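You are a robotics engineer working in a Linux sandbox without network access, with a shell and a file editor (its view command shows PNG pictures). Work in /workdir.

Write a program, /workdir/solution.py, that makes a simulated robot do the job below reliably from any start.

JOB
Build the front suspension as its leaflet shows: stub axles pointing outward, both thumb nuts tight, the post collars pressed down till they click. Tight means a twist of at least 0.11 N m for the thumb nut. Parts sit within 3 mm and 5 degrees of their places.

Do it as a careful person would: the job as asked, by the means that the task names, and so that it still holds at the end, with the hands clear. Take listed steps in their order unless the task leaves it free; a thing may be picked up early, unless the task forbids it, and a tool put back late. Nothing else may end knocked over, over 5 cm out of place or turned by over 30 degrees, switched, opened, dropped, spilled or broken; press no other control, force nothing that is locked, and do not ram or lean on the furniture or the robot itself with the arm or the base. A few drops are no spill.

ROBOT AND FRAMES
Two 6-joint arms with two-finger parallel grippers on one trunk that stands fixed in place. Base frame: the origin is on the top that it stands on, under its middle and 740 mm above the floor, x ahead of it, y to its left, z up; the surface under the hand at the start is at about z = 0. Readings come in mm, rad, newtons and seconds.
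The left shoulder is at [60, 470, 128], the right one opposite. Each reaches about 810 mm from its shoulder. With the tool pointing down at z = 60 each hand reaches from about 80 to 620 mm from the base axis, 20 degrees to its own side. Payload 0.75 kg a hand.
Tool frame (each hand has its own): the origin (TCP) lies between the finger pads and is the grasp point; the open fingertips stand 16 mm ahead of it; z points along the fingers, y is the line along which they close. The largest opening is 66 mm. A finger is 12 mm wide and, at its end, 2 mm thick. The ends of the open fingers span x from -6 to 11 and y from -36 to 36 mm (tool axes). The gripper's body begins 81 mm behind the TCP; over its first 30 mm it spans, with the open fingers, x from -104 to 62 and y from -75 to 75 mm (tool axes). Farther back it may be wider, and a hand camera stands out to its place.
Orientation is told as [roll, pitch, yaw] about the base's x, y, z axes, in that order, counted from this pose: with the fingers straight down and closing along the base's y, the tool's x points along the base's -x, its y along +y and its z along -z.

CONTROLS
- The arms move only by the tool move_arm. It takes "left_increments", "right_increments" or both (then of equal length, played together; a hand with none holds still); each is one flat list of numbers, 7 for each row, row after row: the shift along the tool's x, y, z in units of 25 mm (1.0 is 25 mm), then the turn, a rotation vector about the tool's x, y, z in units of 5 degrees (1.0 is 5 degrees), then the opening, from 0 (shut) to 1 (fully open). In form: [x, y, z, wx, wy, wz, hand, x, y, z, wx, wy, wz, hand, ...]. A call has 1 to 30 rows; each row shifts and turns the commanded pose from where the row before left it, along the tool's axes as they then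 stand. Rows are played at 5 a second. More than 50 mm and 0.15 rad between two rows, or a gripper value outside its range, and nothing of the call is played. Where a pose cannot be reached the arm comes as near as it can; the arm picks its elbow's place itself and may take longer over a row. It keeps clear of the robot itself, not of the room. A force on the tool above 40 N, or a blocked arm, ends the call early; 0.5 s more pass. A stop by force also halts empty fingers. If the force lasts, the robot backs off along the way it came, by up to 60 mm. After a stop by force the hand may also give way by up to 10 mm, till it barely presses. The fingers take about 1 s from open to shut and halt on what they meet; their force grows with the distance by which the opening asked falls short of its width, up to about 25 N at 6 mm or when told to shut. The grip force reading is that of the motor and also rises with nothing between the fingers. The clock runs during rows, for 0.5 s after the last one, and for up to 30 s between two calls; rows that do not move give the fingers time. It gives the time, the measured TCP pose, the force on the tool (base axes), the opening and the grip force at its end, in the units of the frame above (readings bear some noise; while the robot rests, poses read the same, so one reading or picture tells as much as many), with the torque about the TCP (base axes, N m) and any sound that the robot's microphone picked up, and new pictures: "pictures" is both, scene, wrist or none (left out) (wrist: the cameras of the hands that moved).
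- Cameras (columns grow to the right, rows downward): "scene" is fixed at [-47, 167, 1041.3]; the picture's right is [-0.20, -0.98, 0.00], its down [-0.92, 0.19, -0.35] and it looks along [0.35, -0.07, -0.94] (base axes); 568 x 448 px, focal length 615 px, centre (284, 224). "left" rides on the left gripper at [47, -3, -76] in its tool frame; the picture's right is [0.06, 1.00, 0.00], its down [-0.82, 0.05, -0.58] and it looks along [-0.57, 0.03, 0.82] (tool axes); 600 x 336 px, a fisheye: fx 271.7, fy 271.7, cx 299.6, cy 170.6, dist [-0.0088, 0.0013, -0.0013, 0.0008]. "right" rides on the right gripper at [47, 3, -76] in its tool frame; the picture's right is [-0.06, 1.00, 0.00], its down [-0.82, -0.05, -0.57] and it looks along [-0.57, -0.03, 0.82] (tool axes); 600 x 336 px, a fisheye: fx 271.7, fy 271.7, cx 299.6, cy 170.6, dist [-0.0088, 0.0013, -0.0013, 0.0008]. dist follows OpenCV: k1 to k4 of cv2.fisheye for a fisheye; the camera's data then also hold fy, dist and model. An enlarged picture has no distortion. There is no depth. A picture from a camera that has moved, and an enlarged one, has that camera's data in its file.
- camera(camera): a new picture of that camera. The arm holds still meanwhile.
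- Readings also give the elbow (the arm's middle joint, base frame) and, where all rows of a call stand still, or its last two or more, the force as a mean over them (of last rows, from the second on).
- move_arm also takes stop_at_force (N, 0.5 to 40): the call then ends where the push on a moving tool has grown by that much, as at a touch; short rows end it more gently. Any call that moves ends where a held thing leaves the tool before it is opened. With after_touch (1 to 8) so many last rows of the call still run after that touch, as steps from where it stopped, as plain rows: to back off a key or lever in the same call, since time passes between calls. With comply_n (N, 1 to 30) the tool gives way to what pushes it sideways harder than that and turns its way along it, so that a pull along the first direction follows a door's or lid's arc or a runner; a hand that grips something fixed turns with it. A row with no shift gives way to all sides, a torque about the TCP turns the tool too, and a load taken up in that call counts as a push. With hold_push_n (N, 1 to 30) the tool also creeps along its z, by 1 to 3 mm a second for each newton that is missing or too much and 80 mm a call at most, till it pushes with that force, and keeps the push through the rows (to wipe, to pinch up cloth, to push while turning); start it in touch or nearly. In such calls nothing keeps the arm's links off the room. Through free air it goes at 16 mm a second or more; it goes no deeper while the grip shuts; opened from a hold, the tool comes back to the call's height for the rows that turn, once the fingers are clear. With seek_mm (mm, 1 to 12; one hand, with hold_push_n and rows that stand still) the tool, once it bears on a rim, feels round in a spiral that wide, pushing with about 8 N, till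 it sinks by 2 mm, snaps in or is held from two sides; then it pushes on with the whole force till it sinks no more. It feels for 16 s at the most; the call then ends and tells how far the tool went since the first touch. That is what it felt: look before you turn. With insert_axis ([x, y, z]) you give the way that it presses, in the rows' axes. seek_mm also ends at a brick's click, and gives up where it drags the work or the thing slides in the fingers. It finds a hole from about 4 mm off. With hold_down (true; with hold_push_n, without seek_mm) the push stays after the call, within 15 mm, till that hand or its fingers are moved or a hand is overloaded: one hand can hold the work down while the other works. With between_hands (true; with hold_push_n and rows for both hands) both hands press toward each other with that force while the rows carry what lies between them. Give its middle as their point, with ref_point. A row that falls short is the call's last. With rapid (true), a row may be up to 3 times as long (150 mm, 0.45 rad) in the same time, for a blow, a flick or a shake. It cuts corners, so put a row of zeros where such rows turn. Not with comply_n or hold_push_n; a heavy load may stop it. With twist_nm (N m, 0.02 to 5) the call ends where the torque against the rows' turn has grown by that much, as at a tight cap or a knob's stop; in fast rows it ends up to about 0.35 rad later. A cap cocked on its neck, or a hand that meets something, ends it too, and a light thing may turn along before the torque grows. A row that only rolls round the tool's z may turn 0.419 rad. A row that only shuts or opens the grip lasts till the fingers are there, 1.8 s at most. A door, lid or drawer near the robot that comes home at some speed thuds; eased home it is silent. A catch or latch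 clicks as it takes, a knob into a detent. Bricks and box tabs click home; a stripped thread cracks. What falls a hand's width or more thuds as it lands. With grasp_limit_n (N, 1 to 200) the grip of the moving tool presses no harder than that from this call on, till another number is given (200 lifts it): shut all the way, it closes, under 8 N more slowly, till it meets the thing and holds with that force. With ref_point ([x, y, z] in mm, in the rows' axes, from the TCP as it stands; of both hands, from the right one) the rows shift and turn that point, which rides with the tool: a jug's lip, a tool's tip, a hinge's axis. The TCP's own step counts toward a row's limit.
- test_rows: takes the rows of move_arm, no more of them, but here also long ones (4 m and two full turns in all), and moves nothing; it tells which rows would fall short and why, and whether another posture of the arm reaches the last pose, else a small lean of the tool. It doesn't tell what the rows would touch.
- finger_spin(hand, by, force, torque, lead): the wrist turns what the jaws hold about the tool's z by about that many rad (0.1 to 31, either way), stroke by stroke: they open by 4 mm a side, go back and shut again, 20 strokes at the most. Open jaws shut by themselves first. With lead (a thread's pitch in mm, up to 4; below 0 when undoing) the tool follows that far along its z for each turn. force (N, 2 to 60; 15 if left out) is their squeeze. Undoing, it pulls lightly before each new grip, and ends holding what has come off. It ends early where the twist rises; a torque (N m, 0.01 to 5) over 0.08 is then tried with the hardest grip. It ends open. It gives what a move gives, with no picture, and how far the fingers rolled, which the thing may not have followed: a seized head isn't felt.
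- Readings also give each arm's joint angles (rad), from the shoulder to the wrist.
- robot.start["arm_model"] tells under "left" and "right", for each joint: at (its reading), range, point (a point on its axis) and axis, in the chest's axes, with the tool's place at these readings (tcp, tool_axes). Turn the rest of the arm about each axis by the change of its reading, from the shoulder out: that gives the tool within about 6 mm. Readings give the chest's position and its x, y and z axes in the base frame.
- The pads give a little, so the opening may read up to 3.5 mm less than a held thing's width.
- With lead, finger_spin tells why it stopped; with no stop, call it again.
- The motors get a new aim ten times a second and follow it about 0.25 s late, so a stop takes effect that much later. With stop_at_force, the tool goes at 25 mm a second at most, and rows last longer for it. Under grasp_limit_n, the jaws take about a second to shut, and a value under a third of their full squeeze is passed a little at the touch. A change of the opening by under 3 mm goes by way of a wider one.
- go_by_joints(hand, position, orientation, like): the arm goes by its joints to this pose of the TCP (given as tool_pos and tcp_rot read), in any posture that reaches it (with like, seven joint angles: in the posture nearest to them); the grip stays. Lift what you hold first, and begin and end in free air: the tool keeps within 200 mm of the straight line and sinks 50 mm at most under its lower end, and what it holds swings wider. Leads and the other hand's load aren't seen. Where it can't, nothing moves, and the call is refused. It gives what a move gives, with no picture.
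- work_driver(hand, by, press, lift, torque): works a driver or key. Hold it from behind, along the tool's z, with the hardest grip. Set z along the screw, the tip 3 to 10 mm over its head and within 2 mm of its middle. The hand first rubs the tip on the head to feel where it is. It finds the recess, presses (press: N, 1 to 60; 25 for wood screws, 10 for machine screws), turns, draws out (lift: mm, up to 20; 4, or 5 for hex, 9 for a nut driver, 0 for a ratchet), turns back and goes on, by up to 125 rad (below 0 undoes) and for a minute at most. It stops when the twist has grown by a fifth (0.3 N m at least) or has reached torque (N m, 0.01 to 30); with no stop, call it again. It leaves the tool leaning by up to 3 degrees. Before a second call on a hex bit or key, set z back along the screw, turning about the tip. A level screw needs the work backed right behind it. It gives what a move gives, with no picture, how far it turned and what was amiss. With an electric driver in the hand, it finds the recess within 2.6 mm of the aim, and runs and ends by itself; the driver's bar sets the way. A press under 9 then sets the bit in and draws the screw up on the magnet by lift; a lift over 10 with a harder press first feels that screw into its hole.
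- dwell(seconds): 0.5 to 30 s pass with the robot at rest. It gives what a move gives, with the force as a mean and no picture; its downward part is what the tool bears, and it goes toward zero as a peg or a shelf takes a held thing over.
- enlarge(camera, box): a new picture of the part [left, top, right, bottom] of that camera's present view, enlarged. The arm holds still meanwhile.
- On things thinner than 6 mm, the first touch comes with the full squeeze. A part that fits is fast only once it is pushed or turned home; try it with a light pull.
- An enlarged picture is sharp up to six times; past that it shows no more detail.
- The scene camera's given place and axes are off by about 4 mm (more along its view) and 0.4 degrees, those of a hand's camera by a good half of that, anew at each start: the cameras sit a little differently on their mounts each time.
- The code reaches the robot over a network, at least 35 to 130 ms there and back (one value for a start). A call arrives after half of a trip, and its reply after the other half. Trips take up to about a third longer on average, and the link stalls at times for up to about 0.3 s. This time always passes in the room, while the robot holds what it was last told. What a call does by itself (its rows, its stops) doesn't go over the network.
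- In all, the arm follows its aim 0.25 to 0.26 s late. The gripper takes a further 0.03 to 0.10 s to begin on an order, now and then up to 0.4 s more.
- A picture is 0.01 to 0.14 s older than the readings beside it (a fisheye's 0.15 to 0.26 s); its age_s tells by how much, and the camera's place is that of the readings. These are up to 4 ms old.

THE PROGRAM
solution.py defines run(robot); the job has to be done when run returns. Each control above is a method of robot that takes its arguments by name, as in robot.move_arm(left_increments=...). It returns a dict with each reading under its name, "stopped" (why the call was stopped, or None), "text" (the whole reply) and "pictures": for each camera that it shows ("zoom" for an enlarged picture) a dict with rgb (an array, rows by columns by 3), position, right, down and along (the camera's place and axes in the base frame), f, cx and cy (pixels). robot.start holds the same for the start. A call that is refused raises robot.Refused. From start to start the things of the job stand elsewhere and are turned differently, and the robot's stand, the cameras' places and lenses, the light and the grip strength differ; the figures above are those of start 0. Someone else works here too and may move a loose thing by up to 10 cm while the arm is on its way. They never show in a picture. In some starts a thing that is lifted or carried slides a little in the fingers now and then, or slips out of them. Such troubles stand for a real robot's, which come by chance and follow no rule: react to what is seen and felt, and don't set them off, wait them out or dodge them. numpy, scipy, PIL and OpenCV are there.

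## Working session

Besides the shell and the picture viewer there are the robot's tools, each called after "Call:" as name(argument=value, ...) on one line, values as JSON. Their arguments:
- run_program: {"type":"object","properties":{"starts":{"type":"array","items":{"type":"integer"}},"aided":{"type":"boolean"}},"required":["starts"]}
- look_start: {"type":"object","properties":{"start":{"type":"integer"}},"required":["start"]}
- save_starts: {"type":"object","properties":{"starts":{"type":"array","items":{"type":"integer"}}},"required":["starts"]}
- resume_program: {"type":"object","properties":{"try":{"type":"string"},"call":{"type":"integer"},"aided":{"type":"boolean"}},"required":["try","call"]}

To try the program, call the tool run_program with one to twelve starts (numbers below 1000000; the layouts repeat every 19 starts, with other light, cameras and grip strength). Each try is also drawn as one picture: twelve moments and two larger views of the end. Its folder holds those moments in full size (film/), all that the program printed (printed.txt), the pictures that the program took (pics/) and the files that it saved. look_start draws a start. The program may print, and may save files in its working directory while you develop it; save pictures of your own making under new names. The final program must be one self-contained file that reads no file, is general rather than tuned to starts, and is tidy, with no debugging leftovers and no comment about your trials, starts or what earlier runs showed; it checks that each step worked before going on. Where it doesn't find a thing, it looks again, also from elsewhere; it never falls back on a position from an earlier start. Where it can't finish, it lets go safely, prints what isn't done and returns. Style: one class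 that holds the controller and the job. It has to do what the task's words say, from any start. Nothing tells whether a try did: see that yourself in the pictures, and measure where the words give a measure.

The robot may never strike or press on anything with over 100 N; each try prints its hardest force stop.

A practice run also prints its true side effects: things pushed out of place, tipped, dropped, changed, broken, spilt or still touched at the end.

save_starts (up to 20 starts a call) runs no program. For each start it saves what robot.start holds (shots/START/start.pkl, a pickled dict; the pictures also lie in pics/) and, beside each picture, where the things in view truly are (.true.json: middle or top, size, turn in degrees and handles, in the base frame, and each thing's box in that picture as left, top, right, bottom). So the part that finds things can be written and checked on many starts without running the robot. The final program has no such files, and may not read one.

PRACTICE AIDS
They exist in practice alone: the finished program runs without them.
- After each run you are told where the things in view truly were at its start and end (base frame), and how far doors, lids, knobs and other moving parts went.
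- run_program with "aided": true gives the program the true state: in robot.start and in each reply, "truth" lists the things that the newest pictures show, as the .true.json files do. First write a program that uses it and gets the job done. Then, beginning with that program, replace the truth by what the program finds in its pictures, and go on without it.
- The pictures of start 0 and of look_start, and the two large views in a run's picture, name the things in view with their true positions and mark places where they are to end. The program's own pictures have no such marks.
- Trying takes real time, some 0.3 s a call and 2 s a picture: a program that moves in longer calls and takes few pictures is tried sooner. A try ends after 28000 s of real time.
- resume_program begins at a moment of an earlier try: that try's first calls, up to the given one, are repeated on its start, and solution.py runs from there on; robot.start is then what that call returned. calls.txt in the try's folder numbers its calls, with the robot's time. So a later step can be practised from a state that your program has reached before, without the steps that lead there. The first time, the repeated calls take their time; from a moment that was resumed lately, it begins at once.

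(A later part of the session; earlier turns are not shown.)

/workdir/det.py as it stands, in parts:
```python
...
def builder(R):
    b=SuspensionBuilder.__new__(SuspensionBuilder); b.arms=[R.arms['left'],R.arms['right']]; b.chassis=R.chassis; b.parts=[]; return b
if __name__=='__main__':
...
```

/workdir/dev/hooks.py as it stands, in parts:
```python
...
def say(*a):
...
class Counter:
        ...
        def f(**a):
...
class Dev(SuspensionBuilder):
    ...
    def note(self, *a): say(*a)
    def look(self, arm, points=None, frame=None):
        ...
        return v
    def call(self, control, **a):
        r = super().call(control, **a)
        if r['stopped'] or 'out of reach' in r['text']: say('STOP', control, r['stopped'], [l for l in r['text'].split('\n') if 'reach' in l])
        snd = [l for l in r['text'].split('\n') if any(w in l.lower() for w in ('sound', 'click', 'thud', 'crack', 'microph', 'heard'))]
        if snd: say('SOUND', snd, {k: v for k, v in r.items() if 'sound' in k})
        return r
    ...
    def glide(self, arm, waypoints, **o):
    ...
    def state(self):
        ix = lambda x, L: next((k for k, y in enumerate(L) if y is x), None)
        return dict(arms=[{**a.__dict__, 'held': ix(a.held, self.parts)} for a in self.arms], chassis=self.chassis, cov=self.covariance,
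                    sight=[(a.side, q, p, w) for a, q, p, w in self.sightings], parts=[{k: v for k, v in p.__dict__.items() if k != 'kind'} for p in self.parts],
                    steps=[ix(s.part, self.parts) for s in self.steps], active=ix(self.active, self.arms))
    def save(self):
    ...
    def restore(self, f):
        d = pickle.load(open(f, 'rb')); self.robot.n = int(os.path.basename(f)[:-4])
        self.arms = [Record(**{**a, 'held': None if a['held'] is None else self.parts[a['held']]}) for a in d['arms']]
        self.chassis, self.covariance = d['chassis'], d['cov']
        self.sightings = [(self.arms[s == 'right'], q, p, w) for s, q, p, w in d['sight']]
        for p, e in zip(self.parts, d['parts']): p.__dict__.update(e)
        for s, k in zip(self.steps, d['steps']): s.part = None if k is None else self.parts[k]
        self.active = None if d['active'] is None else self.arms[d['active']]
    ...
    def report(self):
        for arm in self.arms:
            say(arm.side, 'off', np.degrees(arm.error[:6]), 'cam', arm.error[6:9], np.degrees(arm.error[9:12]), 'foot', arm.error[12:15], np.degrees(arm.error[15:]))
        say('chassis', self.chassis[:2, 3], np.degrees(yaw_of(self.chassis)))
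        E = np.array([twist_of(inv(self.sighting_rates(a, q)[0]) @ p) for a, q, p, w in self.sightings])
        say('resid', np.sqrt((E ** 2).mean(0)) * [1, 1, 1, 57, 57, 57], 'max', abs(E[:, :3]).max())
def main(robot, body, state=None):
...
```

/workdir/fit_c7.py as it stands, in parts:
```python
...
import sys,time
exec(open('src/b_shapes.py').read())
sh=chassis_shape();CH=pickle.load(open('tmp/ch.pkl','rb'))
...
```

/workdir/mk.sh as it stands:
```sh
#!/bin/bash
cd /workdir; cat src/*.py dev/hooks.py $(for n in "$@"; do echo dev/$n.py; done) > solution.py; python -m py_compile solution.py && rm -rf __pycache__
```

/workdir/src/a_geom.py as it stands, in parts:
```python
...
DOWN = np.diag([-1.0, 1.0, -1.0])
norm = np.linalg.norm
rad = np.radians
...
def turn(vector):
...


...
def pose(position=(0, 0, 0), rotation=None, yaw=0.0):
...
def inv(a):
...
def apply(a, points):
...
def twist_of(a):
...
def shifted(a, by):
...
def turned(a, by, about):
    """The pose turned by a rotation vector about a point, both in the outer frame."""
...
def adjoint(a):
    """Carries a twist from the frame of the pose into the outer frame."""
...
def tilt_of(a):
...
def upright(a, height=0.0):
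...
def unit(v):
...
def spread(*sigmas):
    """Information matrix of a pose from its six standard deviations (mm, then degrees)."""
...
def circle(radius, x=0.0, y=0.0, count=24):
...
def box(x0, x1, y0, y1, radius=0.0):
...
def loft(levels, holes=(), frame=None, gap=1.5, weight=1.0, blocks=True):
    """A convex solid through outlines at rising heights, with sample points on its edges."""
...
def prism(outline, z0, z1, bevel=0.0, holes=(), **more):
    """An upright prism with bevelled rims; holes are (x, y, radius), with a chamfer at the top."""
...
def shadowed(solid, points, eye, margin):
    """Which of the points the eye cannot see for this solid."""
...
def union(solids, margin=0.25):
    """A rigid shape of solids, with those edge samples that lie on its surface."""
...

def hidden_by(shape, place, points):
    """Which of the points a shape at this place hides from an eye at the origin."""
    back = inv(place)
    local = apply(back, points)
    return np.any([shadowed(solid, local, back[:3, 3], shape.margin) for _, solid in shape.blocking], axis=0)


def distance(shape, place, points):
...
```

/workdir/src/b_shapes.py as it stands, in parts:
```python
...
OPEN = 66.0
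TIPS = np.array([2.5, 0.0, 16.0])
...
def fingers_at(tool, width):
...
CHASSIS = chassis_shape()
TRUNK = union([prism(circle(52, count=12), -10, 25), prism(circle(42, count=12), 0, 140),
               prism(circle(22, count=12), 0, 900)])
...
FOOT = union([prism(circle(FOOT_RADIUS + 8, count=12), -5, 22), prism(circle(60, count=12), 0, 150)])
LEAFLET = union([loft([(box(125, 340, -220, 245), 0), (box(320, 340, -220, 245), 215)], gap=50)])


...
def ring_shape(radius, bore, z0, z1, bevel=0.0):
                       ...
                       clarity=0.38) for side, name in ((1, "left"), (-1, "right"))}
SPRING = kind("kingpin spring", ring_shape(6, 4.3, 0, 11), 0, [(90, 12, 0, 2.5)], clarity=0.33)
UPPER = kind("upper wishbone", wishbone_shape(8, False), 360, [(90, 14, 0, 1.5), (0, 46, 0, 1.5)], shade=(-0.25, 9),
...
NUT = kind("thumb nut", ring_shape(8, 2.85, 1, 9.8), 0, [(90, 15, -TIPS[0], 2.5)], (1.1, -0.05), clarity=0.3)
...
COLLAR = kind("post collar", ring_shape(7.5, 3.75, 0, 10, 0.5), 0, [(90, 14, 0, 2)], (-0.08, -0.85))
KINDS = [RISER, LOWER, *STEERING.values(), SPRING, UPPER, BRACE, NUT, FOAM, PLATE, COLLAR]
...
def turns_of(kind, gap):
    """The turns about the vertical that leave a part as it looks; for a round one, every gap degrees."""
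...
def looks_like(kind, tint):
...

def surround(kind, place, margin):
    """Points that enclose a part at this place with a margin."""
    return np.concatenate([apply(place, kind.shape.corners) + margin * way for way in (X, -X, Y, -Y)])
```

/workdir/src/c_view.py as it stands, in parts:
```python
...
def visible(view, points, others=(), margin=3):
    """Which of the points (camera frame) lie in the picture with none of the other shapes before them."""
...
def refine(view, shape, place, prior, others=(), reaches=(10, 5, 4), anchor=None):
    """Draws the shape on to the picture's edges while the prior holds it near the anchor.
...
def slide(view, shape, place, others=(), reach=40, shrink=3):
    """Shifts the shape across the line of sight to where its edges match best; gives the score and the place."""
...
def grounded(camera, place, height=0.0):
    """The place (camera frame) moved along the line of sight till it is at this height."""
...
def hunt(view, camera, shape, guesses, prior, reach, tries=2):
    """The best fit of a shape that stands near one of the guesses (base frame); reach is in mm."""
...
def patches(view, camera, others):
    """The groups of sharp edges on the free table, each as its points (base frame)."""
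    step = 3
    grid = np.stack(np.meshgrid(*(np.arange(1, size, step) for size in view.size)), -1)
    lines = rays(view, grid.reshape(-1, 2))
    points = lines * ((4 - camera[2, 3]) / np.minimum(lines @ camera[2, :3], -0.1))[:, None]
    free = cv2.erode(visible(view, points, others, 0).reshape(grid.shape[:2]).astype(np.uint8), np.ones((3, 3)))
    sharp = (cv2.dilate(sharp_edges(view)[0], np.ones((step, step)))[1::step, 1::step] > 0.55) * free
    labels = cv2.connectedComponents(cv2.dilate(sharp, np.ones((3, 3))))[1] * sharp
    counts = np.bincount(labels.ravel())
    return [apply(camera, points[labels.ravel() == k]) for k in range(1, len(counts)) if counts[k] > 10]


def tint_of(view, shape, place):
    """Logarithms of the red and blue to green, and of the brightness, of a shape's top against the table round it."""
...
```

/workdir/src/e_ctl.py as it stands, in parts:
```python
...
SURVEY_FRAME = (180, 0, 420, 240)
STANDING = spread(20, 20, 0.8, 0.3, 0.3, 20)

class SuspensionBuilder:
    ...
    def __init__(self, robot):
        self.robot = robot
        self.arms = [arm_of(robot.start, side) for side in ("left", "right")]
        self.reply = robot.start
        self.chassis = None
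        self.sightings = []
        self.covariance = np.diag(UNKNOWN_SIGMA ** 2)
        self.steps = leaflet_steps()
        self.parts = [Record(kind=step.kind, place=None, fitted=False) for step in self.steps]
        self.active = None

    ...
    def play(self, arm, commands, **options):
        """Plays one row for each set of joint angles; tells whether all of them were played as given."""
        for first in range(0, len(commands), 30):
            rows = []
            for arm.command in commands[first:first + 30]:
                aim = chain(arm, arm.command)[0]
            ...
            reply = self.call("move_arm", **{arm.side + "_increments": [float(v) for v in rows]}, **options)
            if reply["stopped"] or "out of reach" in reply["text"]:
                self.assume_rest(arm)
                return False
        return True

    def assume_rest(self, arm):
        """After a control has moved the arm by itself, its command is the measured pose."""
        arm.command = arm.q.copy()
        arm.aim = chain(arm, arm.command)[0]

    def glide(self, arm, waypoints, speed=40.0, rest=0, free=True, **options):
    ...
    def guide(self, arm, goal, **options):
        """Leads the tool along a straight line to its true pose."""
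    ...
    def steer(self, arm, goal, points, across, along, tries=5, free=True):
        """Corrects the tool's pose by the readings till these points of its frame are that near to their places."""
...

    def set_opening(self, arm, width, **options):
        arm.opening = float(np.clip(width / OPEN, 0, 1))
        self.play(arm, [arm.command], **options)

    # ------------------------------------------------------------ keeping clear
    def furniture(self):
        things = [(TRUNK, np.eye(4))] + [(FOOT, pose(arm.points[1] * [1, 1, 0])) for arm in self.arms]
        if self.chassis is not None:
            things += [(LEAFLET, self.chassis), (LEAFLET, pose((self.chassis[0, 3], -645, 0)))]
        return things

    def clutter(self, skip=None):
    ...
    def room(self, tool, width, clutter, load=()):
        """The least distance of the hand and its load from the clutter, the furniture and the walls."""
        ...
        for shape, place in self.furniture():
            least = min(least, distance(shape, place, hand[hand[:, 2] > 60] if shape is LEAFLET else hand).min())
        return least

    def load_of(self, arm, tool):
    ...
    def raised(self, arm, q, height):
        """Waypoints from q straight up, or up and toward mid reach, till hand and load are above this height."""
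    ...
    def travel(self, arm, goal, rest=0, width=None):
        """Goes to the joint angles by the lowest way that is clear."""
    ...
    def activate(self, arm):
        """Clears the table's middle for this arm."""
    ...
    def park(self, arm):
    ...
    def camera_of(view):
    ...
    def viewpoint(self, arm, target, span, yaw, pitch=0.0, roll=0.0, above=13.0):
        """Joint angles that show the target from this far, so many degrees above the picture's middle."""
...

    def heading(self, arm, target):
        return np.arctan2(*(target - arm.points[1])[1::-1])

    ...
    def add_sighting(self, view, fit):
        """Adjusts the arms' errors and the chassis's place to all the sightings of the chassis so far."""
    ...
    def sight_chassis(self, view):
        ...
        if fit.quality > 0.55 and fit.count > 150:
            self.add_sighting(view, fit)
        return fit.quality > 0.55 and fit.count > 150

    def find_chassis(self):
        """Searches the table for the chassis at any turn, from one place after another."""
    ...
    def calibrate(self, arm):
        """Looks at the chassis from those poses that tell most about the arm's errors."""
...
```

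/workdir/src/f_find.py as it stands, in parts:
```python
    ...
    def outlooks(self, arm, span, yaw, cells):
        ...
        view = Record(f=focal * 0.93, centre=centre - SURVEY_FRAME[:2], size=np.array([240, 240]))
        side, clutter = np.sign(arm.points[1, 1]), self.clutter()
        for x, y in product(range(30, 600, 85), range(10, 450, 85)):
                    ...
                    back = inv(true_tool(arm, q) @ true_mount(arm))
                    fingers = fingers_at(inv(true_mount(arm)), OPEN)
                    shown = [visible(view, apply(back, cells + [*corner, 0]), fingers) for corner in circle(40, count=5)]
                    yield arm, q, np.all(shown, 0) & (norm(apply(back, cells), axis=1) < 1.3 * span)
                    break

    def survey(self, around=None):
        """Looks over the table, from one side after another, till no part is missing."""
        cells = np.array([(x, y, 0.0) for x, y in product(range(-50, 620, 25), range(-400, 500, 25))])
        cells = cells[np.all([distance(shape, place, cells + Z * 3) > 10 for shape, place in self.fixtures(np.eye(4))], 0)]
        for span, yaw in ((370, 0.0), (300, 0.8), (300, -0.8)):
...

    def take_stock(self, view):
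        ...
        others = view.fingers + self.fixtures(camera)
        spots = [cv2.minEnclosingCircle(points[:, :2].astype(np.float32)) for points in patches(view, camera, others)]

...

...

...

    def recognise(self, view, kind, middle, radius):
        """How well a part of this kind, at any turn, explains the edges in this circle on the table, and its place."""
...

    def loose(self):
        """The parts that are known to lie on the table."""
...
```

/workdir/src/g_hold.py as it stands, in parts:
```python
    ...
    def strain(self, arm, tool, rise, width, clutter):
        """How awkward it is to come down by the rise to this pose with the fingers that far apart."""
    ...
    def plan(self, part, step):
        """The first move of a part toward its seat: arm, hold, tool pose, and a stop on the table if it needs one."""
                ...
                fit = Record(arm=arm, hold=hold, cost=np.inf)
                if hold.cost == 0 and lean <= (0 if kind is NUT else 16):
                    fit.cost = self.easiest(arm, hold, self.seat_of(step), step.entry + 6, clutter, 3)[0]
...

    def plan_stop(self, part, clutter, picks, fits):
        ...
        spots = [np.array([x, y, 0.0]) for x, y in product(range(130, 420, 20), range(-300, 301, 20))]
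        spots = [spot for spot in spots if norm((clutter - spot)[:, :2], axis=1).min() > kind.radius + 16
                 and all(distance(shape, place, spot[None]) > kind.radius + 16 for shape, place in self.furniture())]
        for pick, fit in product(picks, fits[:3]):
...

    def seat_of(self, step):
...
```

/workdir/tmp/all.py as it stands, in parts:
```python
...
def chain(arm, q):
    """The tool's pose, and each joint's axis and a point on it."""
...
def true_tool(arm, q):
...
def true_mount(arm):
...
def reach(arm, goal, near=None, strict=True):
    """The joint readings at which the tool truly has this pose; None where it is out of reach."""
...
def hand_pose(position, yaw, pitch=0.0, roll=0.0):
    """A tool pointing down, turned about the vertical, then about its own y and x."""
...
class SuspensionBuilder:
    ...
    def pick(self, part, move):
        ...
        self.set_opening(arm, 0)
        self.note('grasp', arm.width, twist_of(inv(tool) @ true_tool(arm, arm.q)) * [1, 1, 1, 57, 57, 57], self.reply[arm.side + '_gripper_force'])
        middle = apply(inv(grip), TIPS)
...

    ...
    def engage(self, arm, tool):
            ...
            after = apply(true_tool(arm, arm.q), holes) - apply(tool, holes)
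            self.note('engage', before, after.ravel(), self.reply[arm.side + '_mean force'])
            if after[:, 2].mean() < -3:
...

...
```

```bash
cd /workdir; grep STOP runs/020_start35/log.txt | head -2 | cut -c1-250; python - <<'E'
import re
def sub(f,a,b):
    s=open(f).read(); assert s.count(a)==1,(f,a,s.count(a)); open(f,'w').write(s.replace(a,b))
sub('src/a_geom.py','''def hidden_by(shape, place, points):
    """Which of the points a shape at this place hides from an eye at the origin."""
    back = inv(place)
    local = apply(back, points)
    return np.any([shadowed(solid, local, back[:3, 3], shape.margin) for _, solid in shape.blocking], axis=0)
''','''def hidden_by(shape, place, points, margin=0.0):
    """Which of the points a shape at this place hides from an eye at the origin."""
    back = inv(place)
    local = apply(back, points)
    return np.any([shadowed(solid, local, back[:3, 3], shape.margin + margin) for _, solid in shape.blocking], axis=0)
''')
sub('src/b_shapes.py','''LEAFLET = union([loft([(box(125, 340, -220, 245), 0), (box(320, 340, -220, 245), 215)], gap=50)])
''','''

def leaflet_shape(margin):
    """A board that leans back from its lower edge, with the space behind it and a margin round that."""
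    stand = [(box(x + 2 - margin, 175, -207 - 2 * margin, 207 + 2 * margin), z) for x, z in ((0, 0), (150, 260))]
    board = prism(box(0, 300, -208, 208), -1, 0, frame=pose(rotation=turn(-Y * rad(60))), gap=3)
    return union([board, loft(stand, gap=50, weight=0)], margin=2)


LEAFLET, LEAFLET_ZONE = leaflet_shape(0), leaflet_shape(15)
''')
sub('src/b_shapes.py','ring_shape(6, 4.3, 0, 11)','ring_shape(5.85, 4.4, 0.7, 11.4)')
sub('src/b_shapes.py','''


def surround''','''

def surround''')
sub('src/c_view.py','''each as its points (base frame)."""''','''each as its points (camera frame)."""''')
sub('src/c_view.py','return [apply(camera, points[labels.ravel() == k]) for k','return [points[labels.ravel() == k] for k')
sub('src/e_ctl.py','''        self.chassis = None
''','''        self.chassis = None
        self.leaflets = []
        self.strays = []
        self.clicks = 0
''')
sub('src/e_ctl.py','''        for arm in self.arms:
            angles''','''        self.clicks += any(line.startswith("heard") and ("snap" in line or "click" in line)
                           for line in self.reply["text"].splitlines())
        for arm in self.arms:
            angles''')
sub('src/e_ctl.py','''            if reply["stopped"] or "out of reach" in reply["text"]:
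                self.assume_rest(arm)
                return False
        return True

    def assume_rest(self, arm):
        """After a control has moved the arm by itself, its command is the measured pose."""
        arm.command = arm.q.copy()
        arm.aim = chain(arm, arm.command)[0]
''','''            stopped = reply["stopped"] or "out of reach" in reply["text"]
            if stopped:
                arm.command, arm.aim = arm.q.copy(), chain(arm, arm.q)[0]
            if arm.held and (arm.width < 4 or "left the tool" in str(stopped)):
                raise LookupError(f"the {arm.held.kind.name} slipped out of the hand")
            if stopped:
                return False
        return True
''')
sub('src/e_ctl.py','''        self.play(arm, [arm.command], **options)
''','''        self.play(arm, [arm.command])

    def ease(self, arm):
        """Sets the commands amid the joints' friction, so that the arm stays put while its hand rolls."""
        self.play(arm, [np.r_[(arm.q - arm.band.mean(0))[:5], arm.command[5]]] * 2)

    def roll(self, arm, angle, pace=0.14, **options):
        """Turns the last joint alone to this angle; tells whether a rising twist stopped it."""
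        count = int(np.ceil(abs(angle - arm.command[5]) / pace))
        self.play(arm, list(np.linspace(arm.command, np.r_[arm.command[:5], angle], count + 1)[1:]), **options)
        return "twist" in str(self.reply["stopped"])
''')
sub('src/e_ctl.py','def set_opening(self, arm, width, **options):','def set_opening(self, arm, width):')
sub('src/e_ctl.py','''        things = [(TRUNK, np.eye(4))] + [(FOOT, pose(arm.points[1] * [1, 1, 0])) for arm in self.arms]
        if self.chassis is not None:
            things += [(LEAFLET, self.chassis), (LEAFLET, pose((self.chassis[0, 3], -645, 0)))]
        return things
''','''        return [(TRUNK, np.eye(4))] + [(FOOT, pose(arm.points[1] * [1, 1, 0])) for arm in self.arms] + self.leaflets
''')
sub('src/e_ctl.py','distance(shape, place, hand[hand[:, 2] > 60] if shape is LEAFLET else hand).min())','distance(shape, place, hand).min())')
sub('src/e_ctl.py','''    def heading(self''','''    def overlook(self, arm, target, span, yaw=0.0):
        """Joint angles, well clear of everything, that show a spot on the table as steeply as may be; else None."""
        clutter = self.clutter()
        for pitch in rad([20, 10, 0, 30, -10]):
            q = self.viewpoint(arm, target, span, self.heading(arm, target) + yaw, pitch, above=12)
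            if q is not None and self.room(true_tool(arm, q), OPEN, clutter) > 25:
                return q
        return None

    def heading(self''')
sub('src/e_ctl.py','''                self.add_sighting(view, fit)
                return
''','''                self.add_sighting(view, fit)
                self.leaflets = [(LEAFLET_ZONE, pose(self.chassis[:3, 3] + (130, y, 0))) for y in LEAFLET_SIDES]
                return
''')
sub('src/e_ctl.py','''STANDING =''','''LEAFLET_SIDES = (0, -635)
STANDING =''')
open('src/e_ctl.py','a').write('''
    def sight_leaflet(self, arm, index):
        """Measures where a leaflet stands behind the chassis, by its lower left corner."""
        usual = pose(self.chassis[:3, 3] + (130, LEAFLET_SIDES[index], 0))
        for span, yaw in ((330, 0.0), (400, 0.0), (330, 0.6), (330, -0.6)):
            q = self.overlook(arm, apply(usual, (0, 170, 0)), span, yaw)
            if q is None:
                continue
            self.travel(arm, q, rest=3)
            view = self.look(arm, frame=SURVEY_FRAME)
            guesses = [usual @ pose((x, y, 0), yaw=rad(yaw))
                       for x, y, yaw in product((0, -15, 15), (0, -25, 25, -50, 50), range(-6, 7, 2))]
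            fit = hunt(view, self.camera_of(view), LEAFLET, guesses, STANDING, 15, tries=6)
            self.note('leaflet', fit.quality, fit.count, twist_of(inv(usual) @ self.camera_of(view) @ fit.place) * [1, 1, 1, 57, 57, 57])
            if fit.quality > 0.6 and fit.count > 50:
                self.leaflets[index] = LEAFLET, upright(self.camera_of(view) @ fit.place)
                return
''')
s=open('src/f_find.py').read()
a=s.index('        side, clutter = np.sign(arm.points[1, 1]), self.clutter()'); b=s.index('    def survey')
s=s[:a]+'''        fingers = fingers_at(inv(true_mount(arm)), OPEN)
        for x, y in product(range(30, 690, 85), range(10, 450, 85)):
            q = self.overlook(arm, np.array([x, y * np.sign(arm.points[1, 1]), 0.0]), span, yaw)
            if q is not None:
                back = inv(true_tool(arm, q) @ true_mount(arm))
                shown = [visible(view, apply(back, cells + [*corner, 0]), fingers) for corner in circle(40, count=5)]
                yield arm, q, np.all(shown, 0) & (norm(apply(back, cells), axis=1) < 1.3 * span)

'''+s[b:]
a=s.index('        spots = [cv2.minEnc'); b=s.index('    def recognise')
s=s[:a]+'''        groups = patches(view, camera, others)

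        def in_view(kind, place):
            return visible(view, apply(inv(camera) @ place, kind.shape.cloud), others).mean() > 0.9

        def strip_off(part):
            own = [hidden_by(part.kind.shape, inv(camera) @ part.place, points, 4) for points in groups]
            groups[:] = [points[~mine] for points, mine in zip(groups, own)]
            return sum(map(np.sum, own))

        for part in self.loose():
            if strip_off(part) < 4 and in_view(part.kind, part.place):
                part.place = None
        while groups := sorted((points for points in groups if len(points) > 10), key=len):
            points = apply(camera, groups.pop())
            middle, radius = cv2.minEnclosingCircle(points[:, :2].astype(np.float32))
            found = [(*self.recognise(view, kind, middle, radius), kind) for kind in KINDS
                     if 0.6 * kind.radius < radius < kind.radius + 0.6 * kind.height + 8]
            quality, place, kind = max(found, key=lambda item: item[0], default=(0, None, None))
            if quality and in_view(kind, place):
                for part in [part for part in self.parts if part.kind is kind and part.place is None][:1]:
                    part.place = place
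                    strip_off(part)
            elif radius > 25 and not quality:
                self.strays.append(points[::5])

'''+s[b:]
open('src/f_find.py','w').write(s)
sub('src/g_hold.py','if hold.cost == 0 and lean <= (0 if kind is NUT else 16):','if hold.cost == 0 and lean <= 16:')
sub('src/g_hold.py','''        spots = [spot for spot in spots if norm((clutter - spot)[:, :2], axis=1).min() > kind.radius + 16
''','''        taken = np.concatenate([clutter, *self.strays])
        spots = [spot for spot in spots if norm((taken - spot)[:, :2], axis=1).min() > kind.radius + 16
''')
E
cat > src/h_job.py <<'E'

    # ------------------------------------------------------------ picking up and putting down

    def inspect(self, arm, part):
        """Measures a loose part's place in a close picture."""
        kind = part.kind
        view = self.look(arm, surround(kind, part.place, 8))
        camera = self.camera_of(view)
        guesses = [turned(part.place, Z * rad(yaw), apply(part.place, kind.middle))
                   for yaw in ((0, -7, 7) if kind.likeness else (0,))]
        fit = hunt(view, camera, kind.shape, guesses, STANDING, 9)
        self.note('inspect', kind.name, fit.quality, tint_of(view, kind.shape, fit.place), twist_of(inv(part.place) @ camera @ fit.place) * [1, 1, 1, 57, 57, 57])
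        if fit.quality < 0.7 * kind.clarity or not looks_like(kind, tint_of(view, kind.shape, fit.place)):
            raise LookupError(f"the {kind.name} is not where it was")
        part.place = upright(camera @ grounded(camera, fit.place))

    def seize(self, arm, part, grip, hold):
        """Comes straight down on a part and takes it with this grip."""
        tool = part.place @ inv(grip)
        arm.opening = (hold.width + 11) / OPEN
        self.guide(arm, shifted(tool, Z * hold.clear), speed=15, rest=2)
        self.steer(arm, shifted(tool, Z * hold.clear), TIPS[None], 0.8, 1.5, tries=2)
        self.guide(arm, tool, speed=6, rest=2, free=False)
        self.steer(arm, tool, TIPS[None], 0.8, 0.7, tries=2, free=False)
        self.set_opening(arm, 0)
        self.note('grasp', arm.width, twist_of(inv(tool) @ true_tool(arm, arm.q)) * [1, 1, 1, 57, 57, 57], self.reply[arm.side + '_gripper_force'])
        if not -3.5 < arm.width - hold.width < 1.5:
            raise LookupError(f"the fingers have not closed on the {part.kind.name}")
        middle = apply(inv(grip), TIPS)
        arm.grip = shifted(grip, (apply(inv(true_tool(arm, arm.q)) @ part.place, middle) - TIPS) * [1, 0, 1])
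        arm.held = part

    def pick(self, part, move):
        """Takes a part from the table as planned."""
        arm, hold = move.arm, move.hold
        grip = inv(move.tool) @ part.place
        above = self.raised(arm, reach(arm, move.tool), part.kind.height + 35)[-1]
        self.travel(arm, above, rest=3, width=min(OPEN, hold.width + 30))
        self.inspect(arm, part)
        self.seize(arm, part, grip, hold)
        self.glide(arm, self.raised(arm, arm.q, 25), speed=12, rest=3)
        self.sight_grip(arm)

    def sight_grip(self, arm):
        """Measures how the part sits in the fingers; gives how far its holes have moved since the last look."""
        kind, back = arm.held.kind, inv(true_mount(arm))
        view = self.look(arm, surround(kind, true_tool(arm, arm.q) @ arm.grip, 6))
        to_tool = adjoint(pose(-TIPS) @ arm.grip)
        prior = to_tool.T @ spread(1.5, 0.4, 0.8, 1.0, 2.5, 1.0) @ to_tool
        fit = refine(view, kind.shape, back @ arm.grip, prior, view.fingers, (20, 12, 7, 5, 4))
        self.note('grip', kind.name, fit.quality, fit.count, to_tool @ twist_of(inv(back @ arm.grip) @ fit.place) * [1, 1, 1, 57, 57, 57], arm.width)
        before, arm.grip = arm.grip, inv(back) @ fit.place
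        return norm(apply(arm.grip, kind.shape.holes) - apply(before, kind.shape.holes), axis=1).max()

    def let_go(self, arm, height):
        """Opens the fingers a little and lifts them straight off the part to this height."""
        arm.held = None
        self.set_opening(arm, arm.width + 7)
        self.glide(arm, self.raised(arm, arm.q, height), speed=12, rest=3)

    def put_down(self, arm, place):
        part = arm.held
        self.travel(arm, self.raised(arm, reach(arm, place @ inv(arm.grip), strict=False), 15)[-1], rest=2)
        self.sight_grip(arm)
        self.guide(arm, shifted(place, -Z) @ inv(arm.grip), speed=5, rest=2, free=False)
        part.place = upright(true_tool(arm, arm.q) @ arm.grip)
        self.let_go(arm, part.kind.height + 15)

    # ------------------------------------------------------------ fitting

    def in_the_way(self, view, drift, skip=None):
        """The fingers, what they hold and the fitted parts, in the camera's frame."""
        arm, back = view.arm, inv(self.camera_of(view)) @ drift
        return view.fingers + self.load_of(arm, inv(true_mount(arm))) + \
            [(part.kind.shape, back @ part.place) for part in self.parts if part.fitted and part is not skip]

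    def sight_drift(self, arm, step):
        """The shift of the work against this arm's readings, as a picture from here shows it."""
        seat = self.seat_of(step)
        view = self.look(arm, np.r_[apply(self.chassis, CHASSIS.corners), apply(seat, step.kind.shape.corners)])
        camera = self.camera_of(view)
        fit = refine(view, CHASSIS, inv(camera) @ self.chassis, spread(.6, .6, .5, .2, .2, .25),
                     self.in_the_way(view, np.eye(4)), (10, 6, 4, 4))
        drift = camera @ fit.place @ inv(self.chassis)
        self.note('chassis', fit.quality, fit.count, twist_of(inv(self.chassis) @ camera @ fit.place) * [1, 1, 1, 57, 57, 57])
        if step.base:
            base = step.base.part
            fit = refine(view, base.kind.shape, inv(camera) @ drift @ base.place, spread(.3, .3, .3, .4, .4, 1),
                         self.in_the_way(view, drift, base), (10, 6, 4, 4))
            self.note('base', fit.quality, fit.count, twist_of(inv(drift @ base.place) @ camera @ fit.place) * [1, 1, 1, 57, 57, 57])
            base.place = inv(drift) @ camera @ fit.place
        return drift

    def sink(self, arm, place, push):
        """Leads the held part to so far under this place; gives how high its holes then stand over theirs."""
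        self.guide(arm, shifted(place, -Z * push) @ inv(arm.grip), speed=3, rest=2, free=False)
        holes = arm.held.kind.shape.holes
        self.note('sink', push, (apply(true_tool(arm, arm.q) @ arm.grip, holes) - apply(place, holes)).ravel(), self.reply.get(arm.side + '_mean force'))
        return (apply(true_tool(arm, arm.q) @ arm.grip, holes) - apply(place, holes))[:, 2].mean()

    def engage(self, arm, place):
        """Brings the holes over the pins' tips, where the part has this place, and a little way on to them."""
        kind = arm.held.kind
        for offset in [(0, 0), (0, 0), *circle(1.1, count=6), *circle(2.2, count=10)]:
            goal = shifted(place, [*offset, 0])
            self.guide(arm, shifted(goal, Z * 7) @ inv(arm.grip), speed=8, rest=2)
            self.sight_grip(arm)
            self.guide(arm, shifted(goal, Z * 3) @ inv(arm.grip), speed=8, rest=2)
            self.steer(arm, shifted(goal, Z * 2.5) @ inv(arm.grip), apply(arm.grip, kind.shape.holes), 0.4, 1.2, tries=4)
            self.note('engage', offset[0], offset[1], (apply(true_tool(arm, arm.q) @ arm.grip, kind.shape.holes) - apply(goal, kind.shape.holes)).ravel())
            height = self.sink(arm, goal, 5)
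            if -3.5 < height < -1.6:
                height = self.sink(arm, goal, 8)
            if height < -3.5:
                return
        raise RuntimeError(f"the {kind.name} does not go on to its pins")

    def lower(self, arm, place):
        """Lowers the held part along its pins, pushing harder till it is down; a collar has to click."""
        clicks = self.clicks
        for push in (2, 5, 9, 14):
            height = self.sink(arm, place, push)
            if self.clicks > clicks if arm.held.kind is COLLAR else height < 1.5:
                return True
        return False

    def sight_fitted(self, arm, part, place, drift, entry):
        """Where a part stands on its pins, at this place or up to entry higher."""
        kind = part.kind
        view = self.look(arm, np.r_[surround(kind, place, 10), shifted(place, Z * entry / 2)[None, :3, 3]])
        camera, others = self.camera_of(view), self.in_the_way(view, drift, part)
        reach_px = int(2 * view.f / norm(camera[:3, 3] - place[:3, 3]))
        fits = []
        for height in np.arange(0, entry, 4):
            guess = inv(camera) @ shifted(place, Z * height)
            fits += [refine(view, kind.shape, start, spread(.5, .5, 2, 1, 1, 3), others, (10, 6, 4, 4), anchor=guess)
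                     for start in (guess, slide(view, kind.shape, guess, others, reach_px)[1])]
        fit = max(fits, key=lambda fit: fit.quality * (1 + 0.2 * (norm((camera @ fit.place - place)[:3, 3]) < 2.5)))
        self.note('check', kind.name, fit.quality, fit.count, twist_of(inv(place) @ camera @ fit.place) * [1, 1, 1, 57, 57, 57], np.array([f.quality for f in fits[:2]]), max(f.quality for f in fits[4:] or fits))
        if fit.quality < 0.55 * kind.clarity:
            raise LookupError(f"the {kind.name} is not on its pins")
        return camera @ fit.place

    def mount(self, arm, step, hold):
        """Threads the part in the hand on to its pins, lowers it and sees that it has stayed in its seat."""
        part, clutter = arm.held, self.clutter()
        kind, seat = part.kind, self.seat_of(step)
        spin = min(turns_of(kind, 10), key=lambda spin: self.strain(arm, seat @ spin @ inv(arm.grip), step.entry + 6,
                                                                    arm.width + 3, clutter))
        tool = seat @ spin @ inv(arm.grip)
        hover = reach(arm, shifted(tool, Z * (step.entry + 10) - 10 * unit(tool[:3, 0] * [1, 1, 0])))
        if hover is None:
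            hover = reach(arm, shifted(tool, Z * (step.entry + 7)), strict=False)
        self.travel(arm, hover, rest=3)
        drift = self.sight_drift(arm, step)
        seat = drift @ self.seat_of(step) @ spin
        self.engage(arm, shifted(seat, Z * step.entry))
        rest = shifted(seat, Z * THREAD * (kind is NUT))
        for _ in range(3):
            down = self.lower(arm, rest)
            self.let_go(arm, seat[2, 3] + step.entry + 8)
            part.place = self.sight_fitted(arm, part, rest, drift, step.entry)
            miss = twist_of(inv(rest) @ part.place)
            if (down or kind is not COLLAR) and miss[2] < 3 and (abs(miss[5]) < rad(3) or not kind.likeness):
                part.place, part.fitted, step.part = self.seat_of(step) @ spin, True, part
                return
            self.seize(arm, part, arm.grip, hold)
        raise RuntimeError(f"the {kind.name} does not go down to its seat")

    # ------------------------------------------------------------ tightening a nut

    def nut_hold(self, arm, seat):
        """The least lean, and the joint angles, with which a hand can begin a stroke on a nut."""
        for lean in np.arange(0, 9, 1.5):
            tool = hand_pose((0, 0, 0), self.heading(arm, seat[:3, 3]), -rad(lean))
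            q = reach(arm, shifted(tool, apply(seat, Z * 8) - apply(tool, PINCH)))
            if q is not None:
                return lean + max(0, 0.8 - q[2]), np.r_[q[:5], STROKE]
        return np.inf, None

    def tighten(self, step):
        """Turns a nut down stroke by stroke till its twist stops the wrist."""
        arm = min(self.arms, key=lambda arm: self.nut_hold(arm, self.seat_of(step))[0] + 0.2 * (arm is not self.active))
        self.activate(arm)
        q = self.nut_hold(arm, self.seat_of(step))[1]
        self.travel(arm, (self.raised(arm, q, step.seat[2, 3] + 24) or [q])[-1], rest=3, width=28)
        drift = self.sight_drift(arm, step)
        seat = drift @ self.seat_of(step)
        lean, q = self.nut_hold(arm, seat)
        self.note('tighten', arm.side, lean)
        tool = true_tool(arm, q)
        press = reach(arm, shifted(tool, -Z * 2), q, strict=False) - q
        self.guide(arm, shifted(tool, Z * 14), speed=8, rest=2)
        self.guide(arm, tool, speed=5, rest=2, free=False)
        tight, stops = False, 0
        for stroke in range(22):
            self.steer(arm, tool, PINCH[None], 1.0, 1.2, tries=3, free=False)
            self.ease(arm)
            self.set_opening(arm, 0)
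            self.play(arm, [arm.command + press])
            a = apply(inv(seat) @ true_tool(arm, arm.q), PINCH); w = arm.width
            if self.roll(arm, -STROKE, twist_nm=0.08):
                self.note('seated', arm.q[5], apply(inv(seat) @ true_tool(arm, arm.q), PINCH))
                tight = self.roll(arm, arm.q[5] - 0.7, pace=0.05, twist_nm=TIGHT)
                stops += 1
                if tight:
                    self.note('more', self.roll(arm, arm.q[5] - 0.4, pace=0.04, twist_nm=1.25 * TIGHT))
            self.note('stroke', stroke, a, w, apply(inv(seat) @ true_tool(arm, arm.q), PINCH), arm.q[5], arm.width, tight)
            self.ease(arm)
            self.set_opening(arm, 28)
            if tight or stops == 4:
                break
            self.roll(arm, STROKE)
        self.glide(arm, self.raised(arm, arm.q, seat[2, 3] + step.entry + 8), speed=12, rest=3)
        height = (self.sight_fitted(arm, step.part, seat, drift, step.entry) - seat)[2, 3]
        if not tight or height > 3:
            self.left_undone.append(f"a {step.kind.name} may not be tight")

    # ------------------------------------------------------------ the job

    def next_move(self, step):
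        """The loose part for this step that is easiest to bring, and its first move."""
        seat = self.seat_of(step)[:3, 3]
        for part in sorted((part for part in self.loose() if part.kind is step.kind),
                           key=lambda part: norm(part.place[:3, 3] - seat)):
            if move := self.plan(part, step):
                return part, move
        return None, None

    def do(self, step):
        for _ in range(10):
            part, move = self.next_move(step)
            if move is None:
                for part in self.loose():
                    part.place = None
                self.survey()
                part, move = self.next_move(step)
            if move is None:
                raise RuntimeError(f"no {step.kind.name} was found within reach")
            arm = move.arm
            self.note('plan', step.kind.name, part.place[:3, 3], arm.side, move.cost, np.degrees(tilt_of(move.tool @ pose(rotation=DOWN))), move.stop is not None)
            self.activate(arm)
            try:
                self.pick(part, move)
                if move.stop is not None:
                    self.put_down(arm, move.stop)
                    continue
                self.mount(arm, step, move.hold)
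                if step.kind is NUT:
                    self.tighten(step)
                return
            except LookupError as trouble:
                self.note('LOST', repr(trouble), true_tool(arm, arm.q)[:3, 3])
                part.place, part.fitted = None, False
                spot = true_tool(arm, arm.q)[:3, 3]
                self.let_go(arm, 110)
                self.survey(spot)
        raise RuntimeError(f"the {step.kind.name} could not be brought to its seat")

    def prepare(self):
        self.find_chassis()
        for index, arm in enumerate(self.arms):
            self.calibrate(arm)
            self.sight_leaflet(arm, index)
        self.survey()

    def withdraw(self):
        """Lays down what a hand still holds and takes both arms out of the way."""
        for arm in self.arms:
            if arm.held:
                self.put_down(arm, upright(arm.held.place))
            self.park(arm)
E
python - <<'E'
import re
def sub(f,a,b):
    s=open(f).read(); assert s.count(a)==1,(f,a,s.count(a)); open(f,'w').write(s.replace(a,b))
sub('/workdir/src/e_ctl.py','''STANDING =''','''THREAD = 4.5
STROKE = 2.1
TIGHT = 0.12
PINCH = np.array([0.0, 0.0, 12.5])
STANDING =''')
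sub('/workdir/src/e_ctl.py','''        self.clicks = 0
''','''        self.clicks = 0
        self.left_undone = []
''')
sub('/workdir/dev/hooks.py',"chassis=self.chassis, cov=self.covariance,","chassis=self.chassis, cov=self.covariance, leaf=[(s is LEAFLET, p) for s, p in self.leaflets], strays=self.strays,")
sub('/workdir/dev/hooks.py',"        self.sightings = [(self","        self.leaflets = [(LEAFLET if s else LEAFLET_ZONE, p) for s, p in d.get('leaf', [])]; self.strays = d.get('strays', [])\n        self.sightings = [(self")
sub('/workdir/dev/hooks.py',"for a in self.arms], chassis=self.chassis,\n","for a in self.arms], chassis=self.chassis, leaf=[(s is LEAFLET, p) for s, p in self.leaflets],\n")
sub('/workdir/dev/hooks.py',"    def call(self, control","    def survey(self, around=None):\n        self.tag = 'survey'; super().survey(around); self.tag = ''; say('surveyed; missing', [p.kind.name for p in self.parts if p.place is None])\n    def call(self, control")
sub('/workdir/det.py',"b.parts=[]; return b","b.parts=[]; b.strays=[]; b.note=lambda *a:None; b.leaflets=[(LEAFLET if s else LEAFLET_ZONE,p) for s,p in R.leaf] if hasattr(R,'leaf') else [(LEAFLET_ZONE,pose(R.chassis[:3,3]+(130,y,0))) for y in LEAFLET_SIDES]; return b")
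E
cat > dev/x_build.py <<'E'
def body(b):
    if b.chassis is None:
        b.prepare(); b.report()
    try:
        for step in b.steps:
            if step.part is None:
                b.save(); b.do(step)
    except RuntimeError as e:
        say('GAVE UP', e); print('GAVE UP', e)
    b.save(); b.withdraw(); print(b.left_undone)
def run(robot): main(robot, body)
E
export OMP_NUM_THREADS=1; (python det4.py runs/013_start{20,22,23,26,27,30} > tmp/a.txt 2>&1 &  python det4.py runs/013_start{31,32,33,35,36,37} > tmp/b.txt 2>&1; wait); cat tmp/a.txt tmp/b.txt
```

```text
 801   1 c444 v0 STOP move_arm stopped in row 5 (left hand): the torque grew by the amount asked; the commanded pose is now the measured one []
 828   1 c452 v4 STOP move_arm stopped in row 17 (left hand): the torque grew by the amount asked; the commanded pose is now the measured one []
20 15 views 42 s plan 7 s [370.39   8.14] [] 
    ribl:L0/1 ribl:R0/0 lowi:L0/0 lowi:R0/0 stbl:L0/0 stbl:R0/0 kisp:L0/1 kisp:L0/0>R0/0 upwi:L0/0 upwi:R0/0 crbr:R8/1 thnu:L0/0 thnu:R0/0 fobu:L25/3>R0/0 bupl:R0/2 poco:L0/0 poco:L0/0
22 16 views 47 s plan 6 s [323.24  10.66] [] 
    ribl:L0/1 ribl:L0/0 lowi:L0/0 lowi:R0/1 stbl:L0/1 stbl:R0/0 kisp:L0/0 kisp:R0/0 upwi:L0/0 upwi:R0/1 crbr:R0/0 thnu:L0/0 thnu:R0/0 fobu:L0/1 bupl:R0/2 poco:L0/0 poco:R0/0
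23 18 views 56 s plan 6 s [316.47  65.19] [('missing', 'bumper plate')] 
    ribl:L0/0 ribl:L0/0 lowi:L0/1 lowi:L35/4>L0/0 stbl:L0/0 stbl:R0/0 kisp:L16/2 kisp:R0/0 upwi:L0/0 upwi:R8/1 crbr:R16/2 thnu:L0/0 thnu:L0/0 fobu:L0/0 poco:L0/0 poco:L0/0
26 13 views 33 s plan 7 s [365.65   9.95] [] 
    ribl:L0/0 ribl:R0/0 lowi:R16/3>L0/0 lowi:R0/0 stbl:R35/6>L0/0 stbl:R0/0 kisp:L8/1 kisp:L0/0>R0/0 upwi:L0/0 upwi:R0/0 crbr:R8/2 thnu:L8/1 thnu:L8/1 fobu:L0/1 bupl:L8/4 poco:L0/2 poco:L0/0
27 5 views 20 s plan 8 s [267.38  10.  ] [] 
    ribl:L0/0 ribl:R0/0 lowi:R25/3>L0/0 lowi:R25/3>L0/0 stbl:L25/4>L0/1 stbl:R0/0 kisp:L0/0 kisp:R0/0 upwi:R0/1 upwi:L0/0 crbr:R35/4>L0/0 thnu:R8/1 thnu:R0/0 fobu:L0/0 bupl:NONE poco:L0/0 poco:L0/0
30 9 views 31 s plan 6 s [311.63 164.31] [] 
    ribl:L0/0 ribl:L0/0 lowi:L0/1 lowi:R0/0>L0/0 stbl:L8/1 stbl:L0/1 kisp:L0/0 kisp:R16/2 upwi:L0/0 upwi:R0/0>L0/0 crbr:L0/1 thnu:L0/0 thnu:L0/0 fobu:NONE bupl:R35/4>L0/0 poco:L0/0 poco:L0/0
31 6 views 19 s plan 7 s [318.46  59.93] [] 
    ribl:L0/0 ribl:R0/1 lowi:L25/3>L0/0 lowi:R8/1 stbl:R0/0>L0/0 stbl:R0/1 kisp:L0/0 kisp:R0/0 upwi:L0/0 upwi:R0/0 crbr:NONE thnu:L0/0 thnu:L0/0 fobu:L0/0 bupl:R0/0 poco:L8/1 poco:L0/0
32 8 views 25 s plan 8 s [368.24   7.74] [] 
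    ribl:R0/0>L0/0 ribl:L8/1 lowi:R0/0>L0/1 lowi:R0/0 stbl:L0/0 stbl:R0/1 kisp:R16/3>L0/0 kisp:R8/3 upwi:L0/0 upwi:R0/0 crbr:R8/2 thnu:L0/0 thnu:L8/1 fobu:L8/1 bupl:R0/2 poco:L0/0 poco:L0/0
33 14 views 41 s plan 6 s [419.42  56.82] [] 
    ribl:L0/0 ribl:L0/0 lowi:L0/0 lowi:L8/1 stbl:L0/0 stbl:R0/0 kisp:L0/0 kisp:R0/0 upwi:R0/1>L0/0 upwi:L0/1 crbr:L0/0 thnu:L0/0 thnu:L8/1 fobu:L0/1 bupl:R16/2 poco:L0/0 poco:L0/0
35 6 views 22 s plan 10 s [266.35  12.56] [] 
    ribl:R0/0 ribl:L0/0 lowi:R0/0 lowi:L0/0 stbl:L8/1 stbl:R25/5>R0/0 kisp:L0/0 kisp:R8/2 upwi:L0/0 upwi:R0/0 crbr:R0/0 thnu:L0/0 thnu:R25/3>L0/0 fobu:L0/0 bupl:R8/3 poco:L0/0 poco:L0/0
Traceback (most recent call last):
  File "/workdir/det4.py", line 3, in <module>
    R=load(run); T=truth(int(run.split('start')[1])); b=builder(R); t0=time.time(); b.steps=leaflet_steps(); b.parts=[Record(kind=s.kind,place=None,fitted=False) for s in b.steps]; n=0
                                                        ~~~~~~~^^^
  File "/workdir/det.py", line 9, in builder
    b=SuspensionBuilder.__new__(SuspensionBuilder); b.arms=[R.arms['left'],R.arms['right']]; b.chassis=R.chassis; b.parts=[]; b.strays=[]; b.note=lambda *a:None; b.leaflets=[(LEAFLET if s else LEAFLET_ZONE,p) for s,p in R.leaf] if hasattr(R,'leaf') else [(LEAFLET_ZONE,pose(R.chassis[:3,3]+(130,y,0))) for y in LEAFLET_SIDES]; return b
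                                                                                                                                                                                                                                                                                  ~~~~~~~~~^^^^^^
TypeError: 'NoneType' object is not subscriptable
```

```bash
cd /workdir; sed -i 's/return "twist" in str(self.reply\["stopped"\])/return "torque" in str(self.reply["stopped"])/' src/e_ctl.py; ./mk.sh x_build
```

```text
(no output)
```

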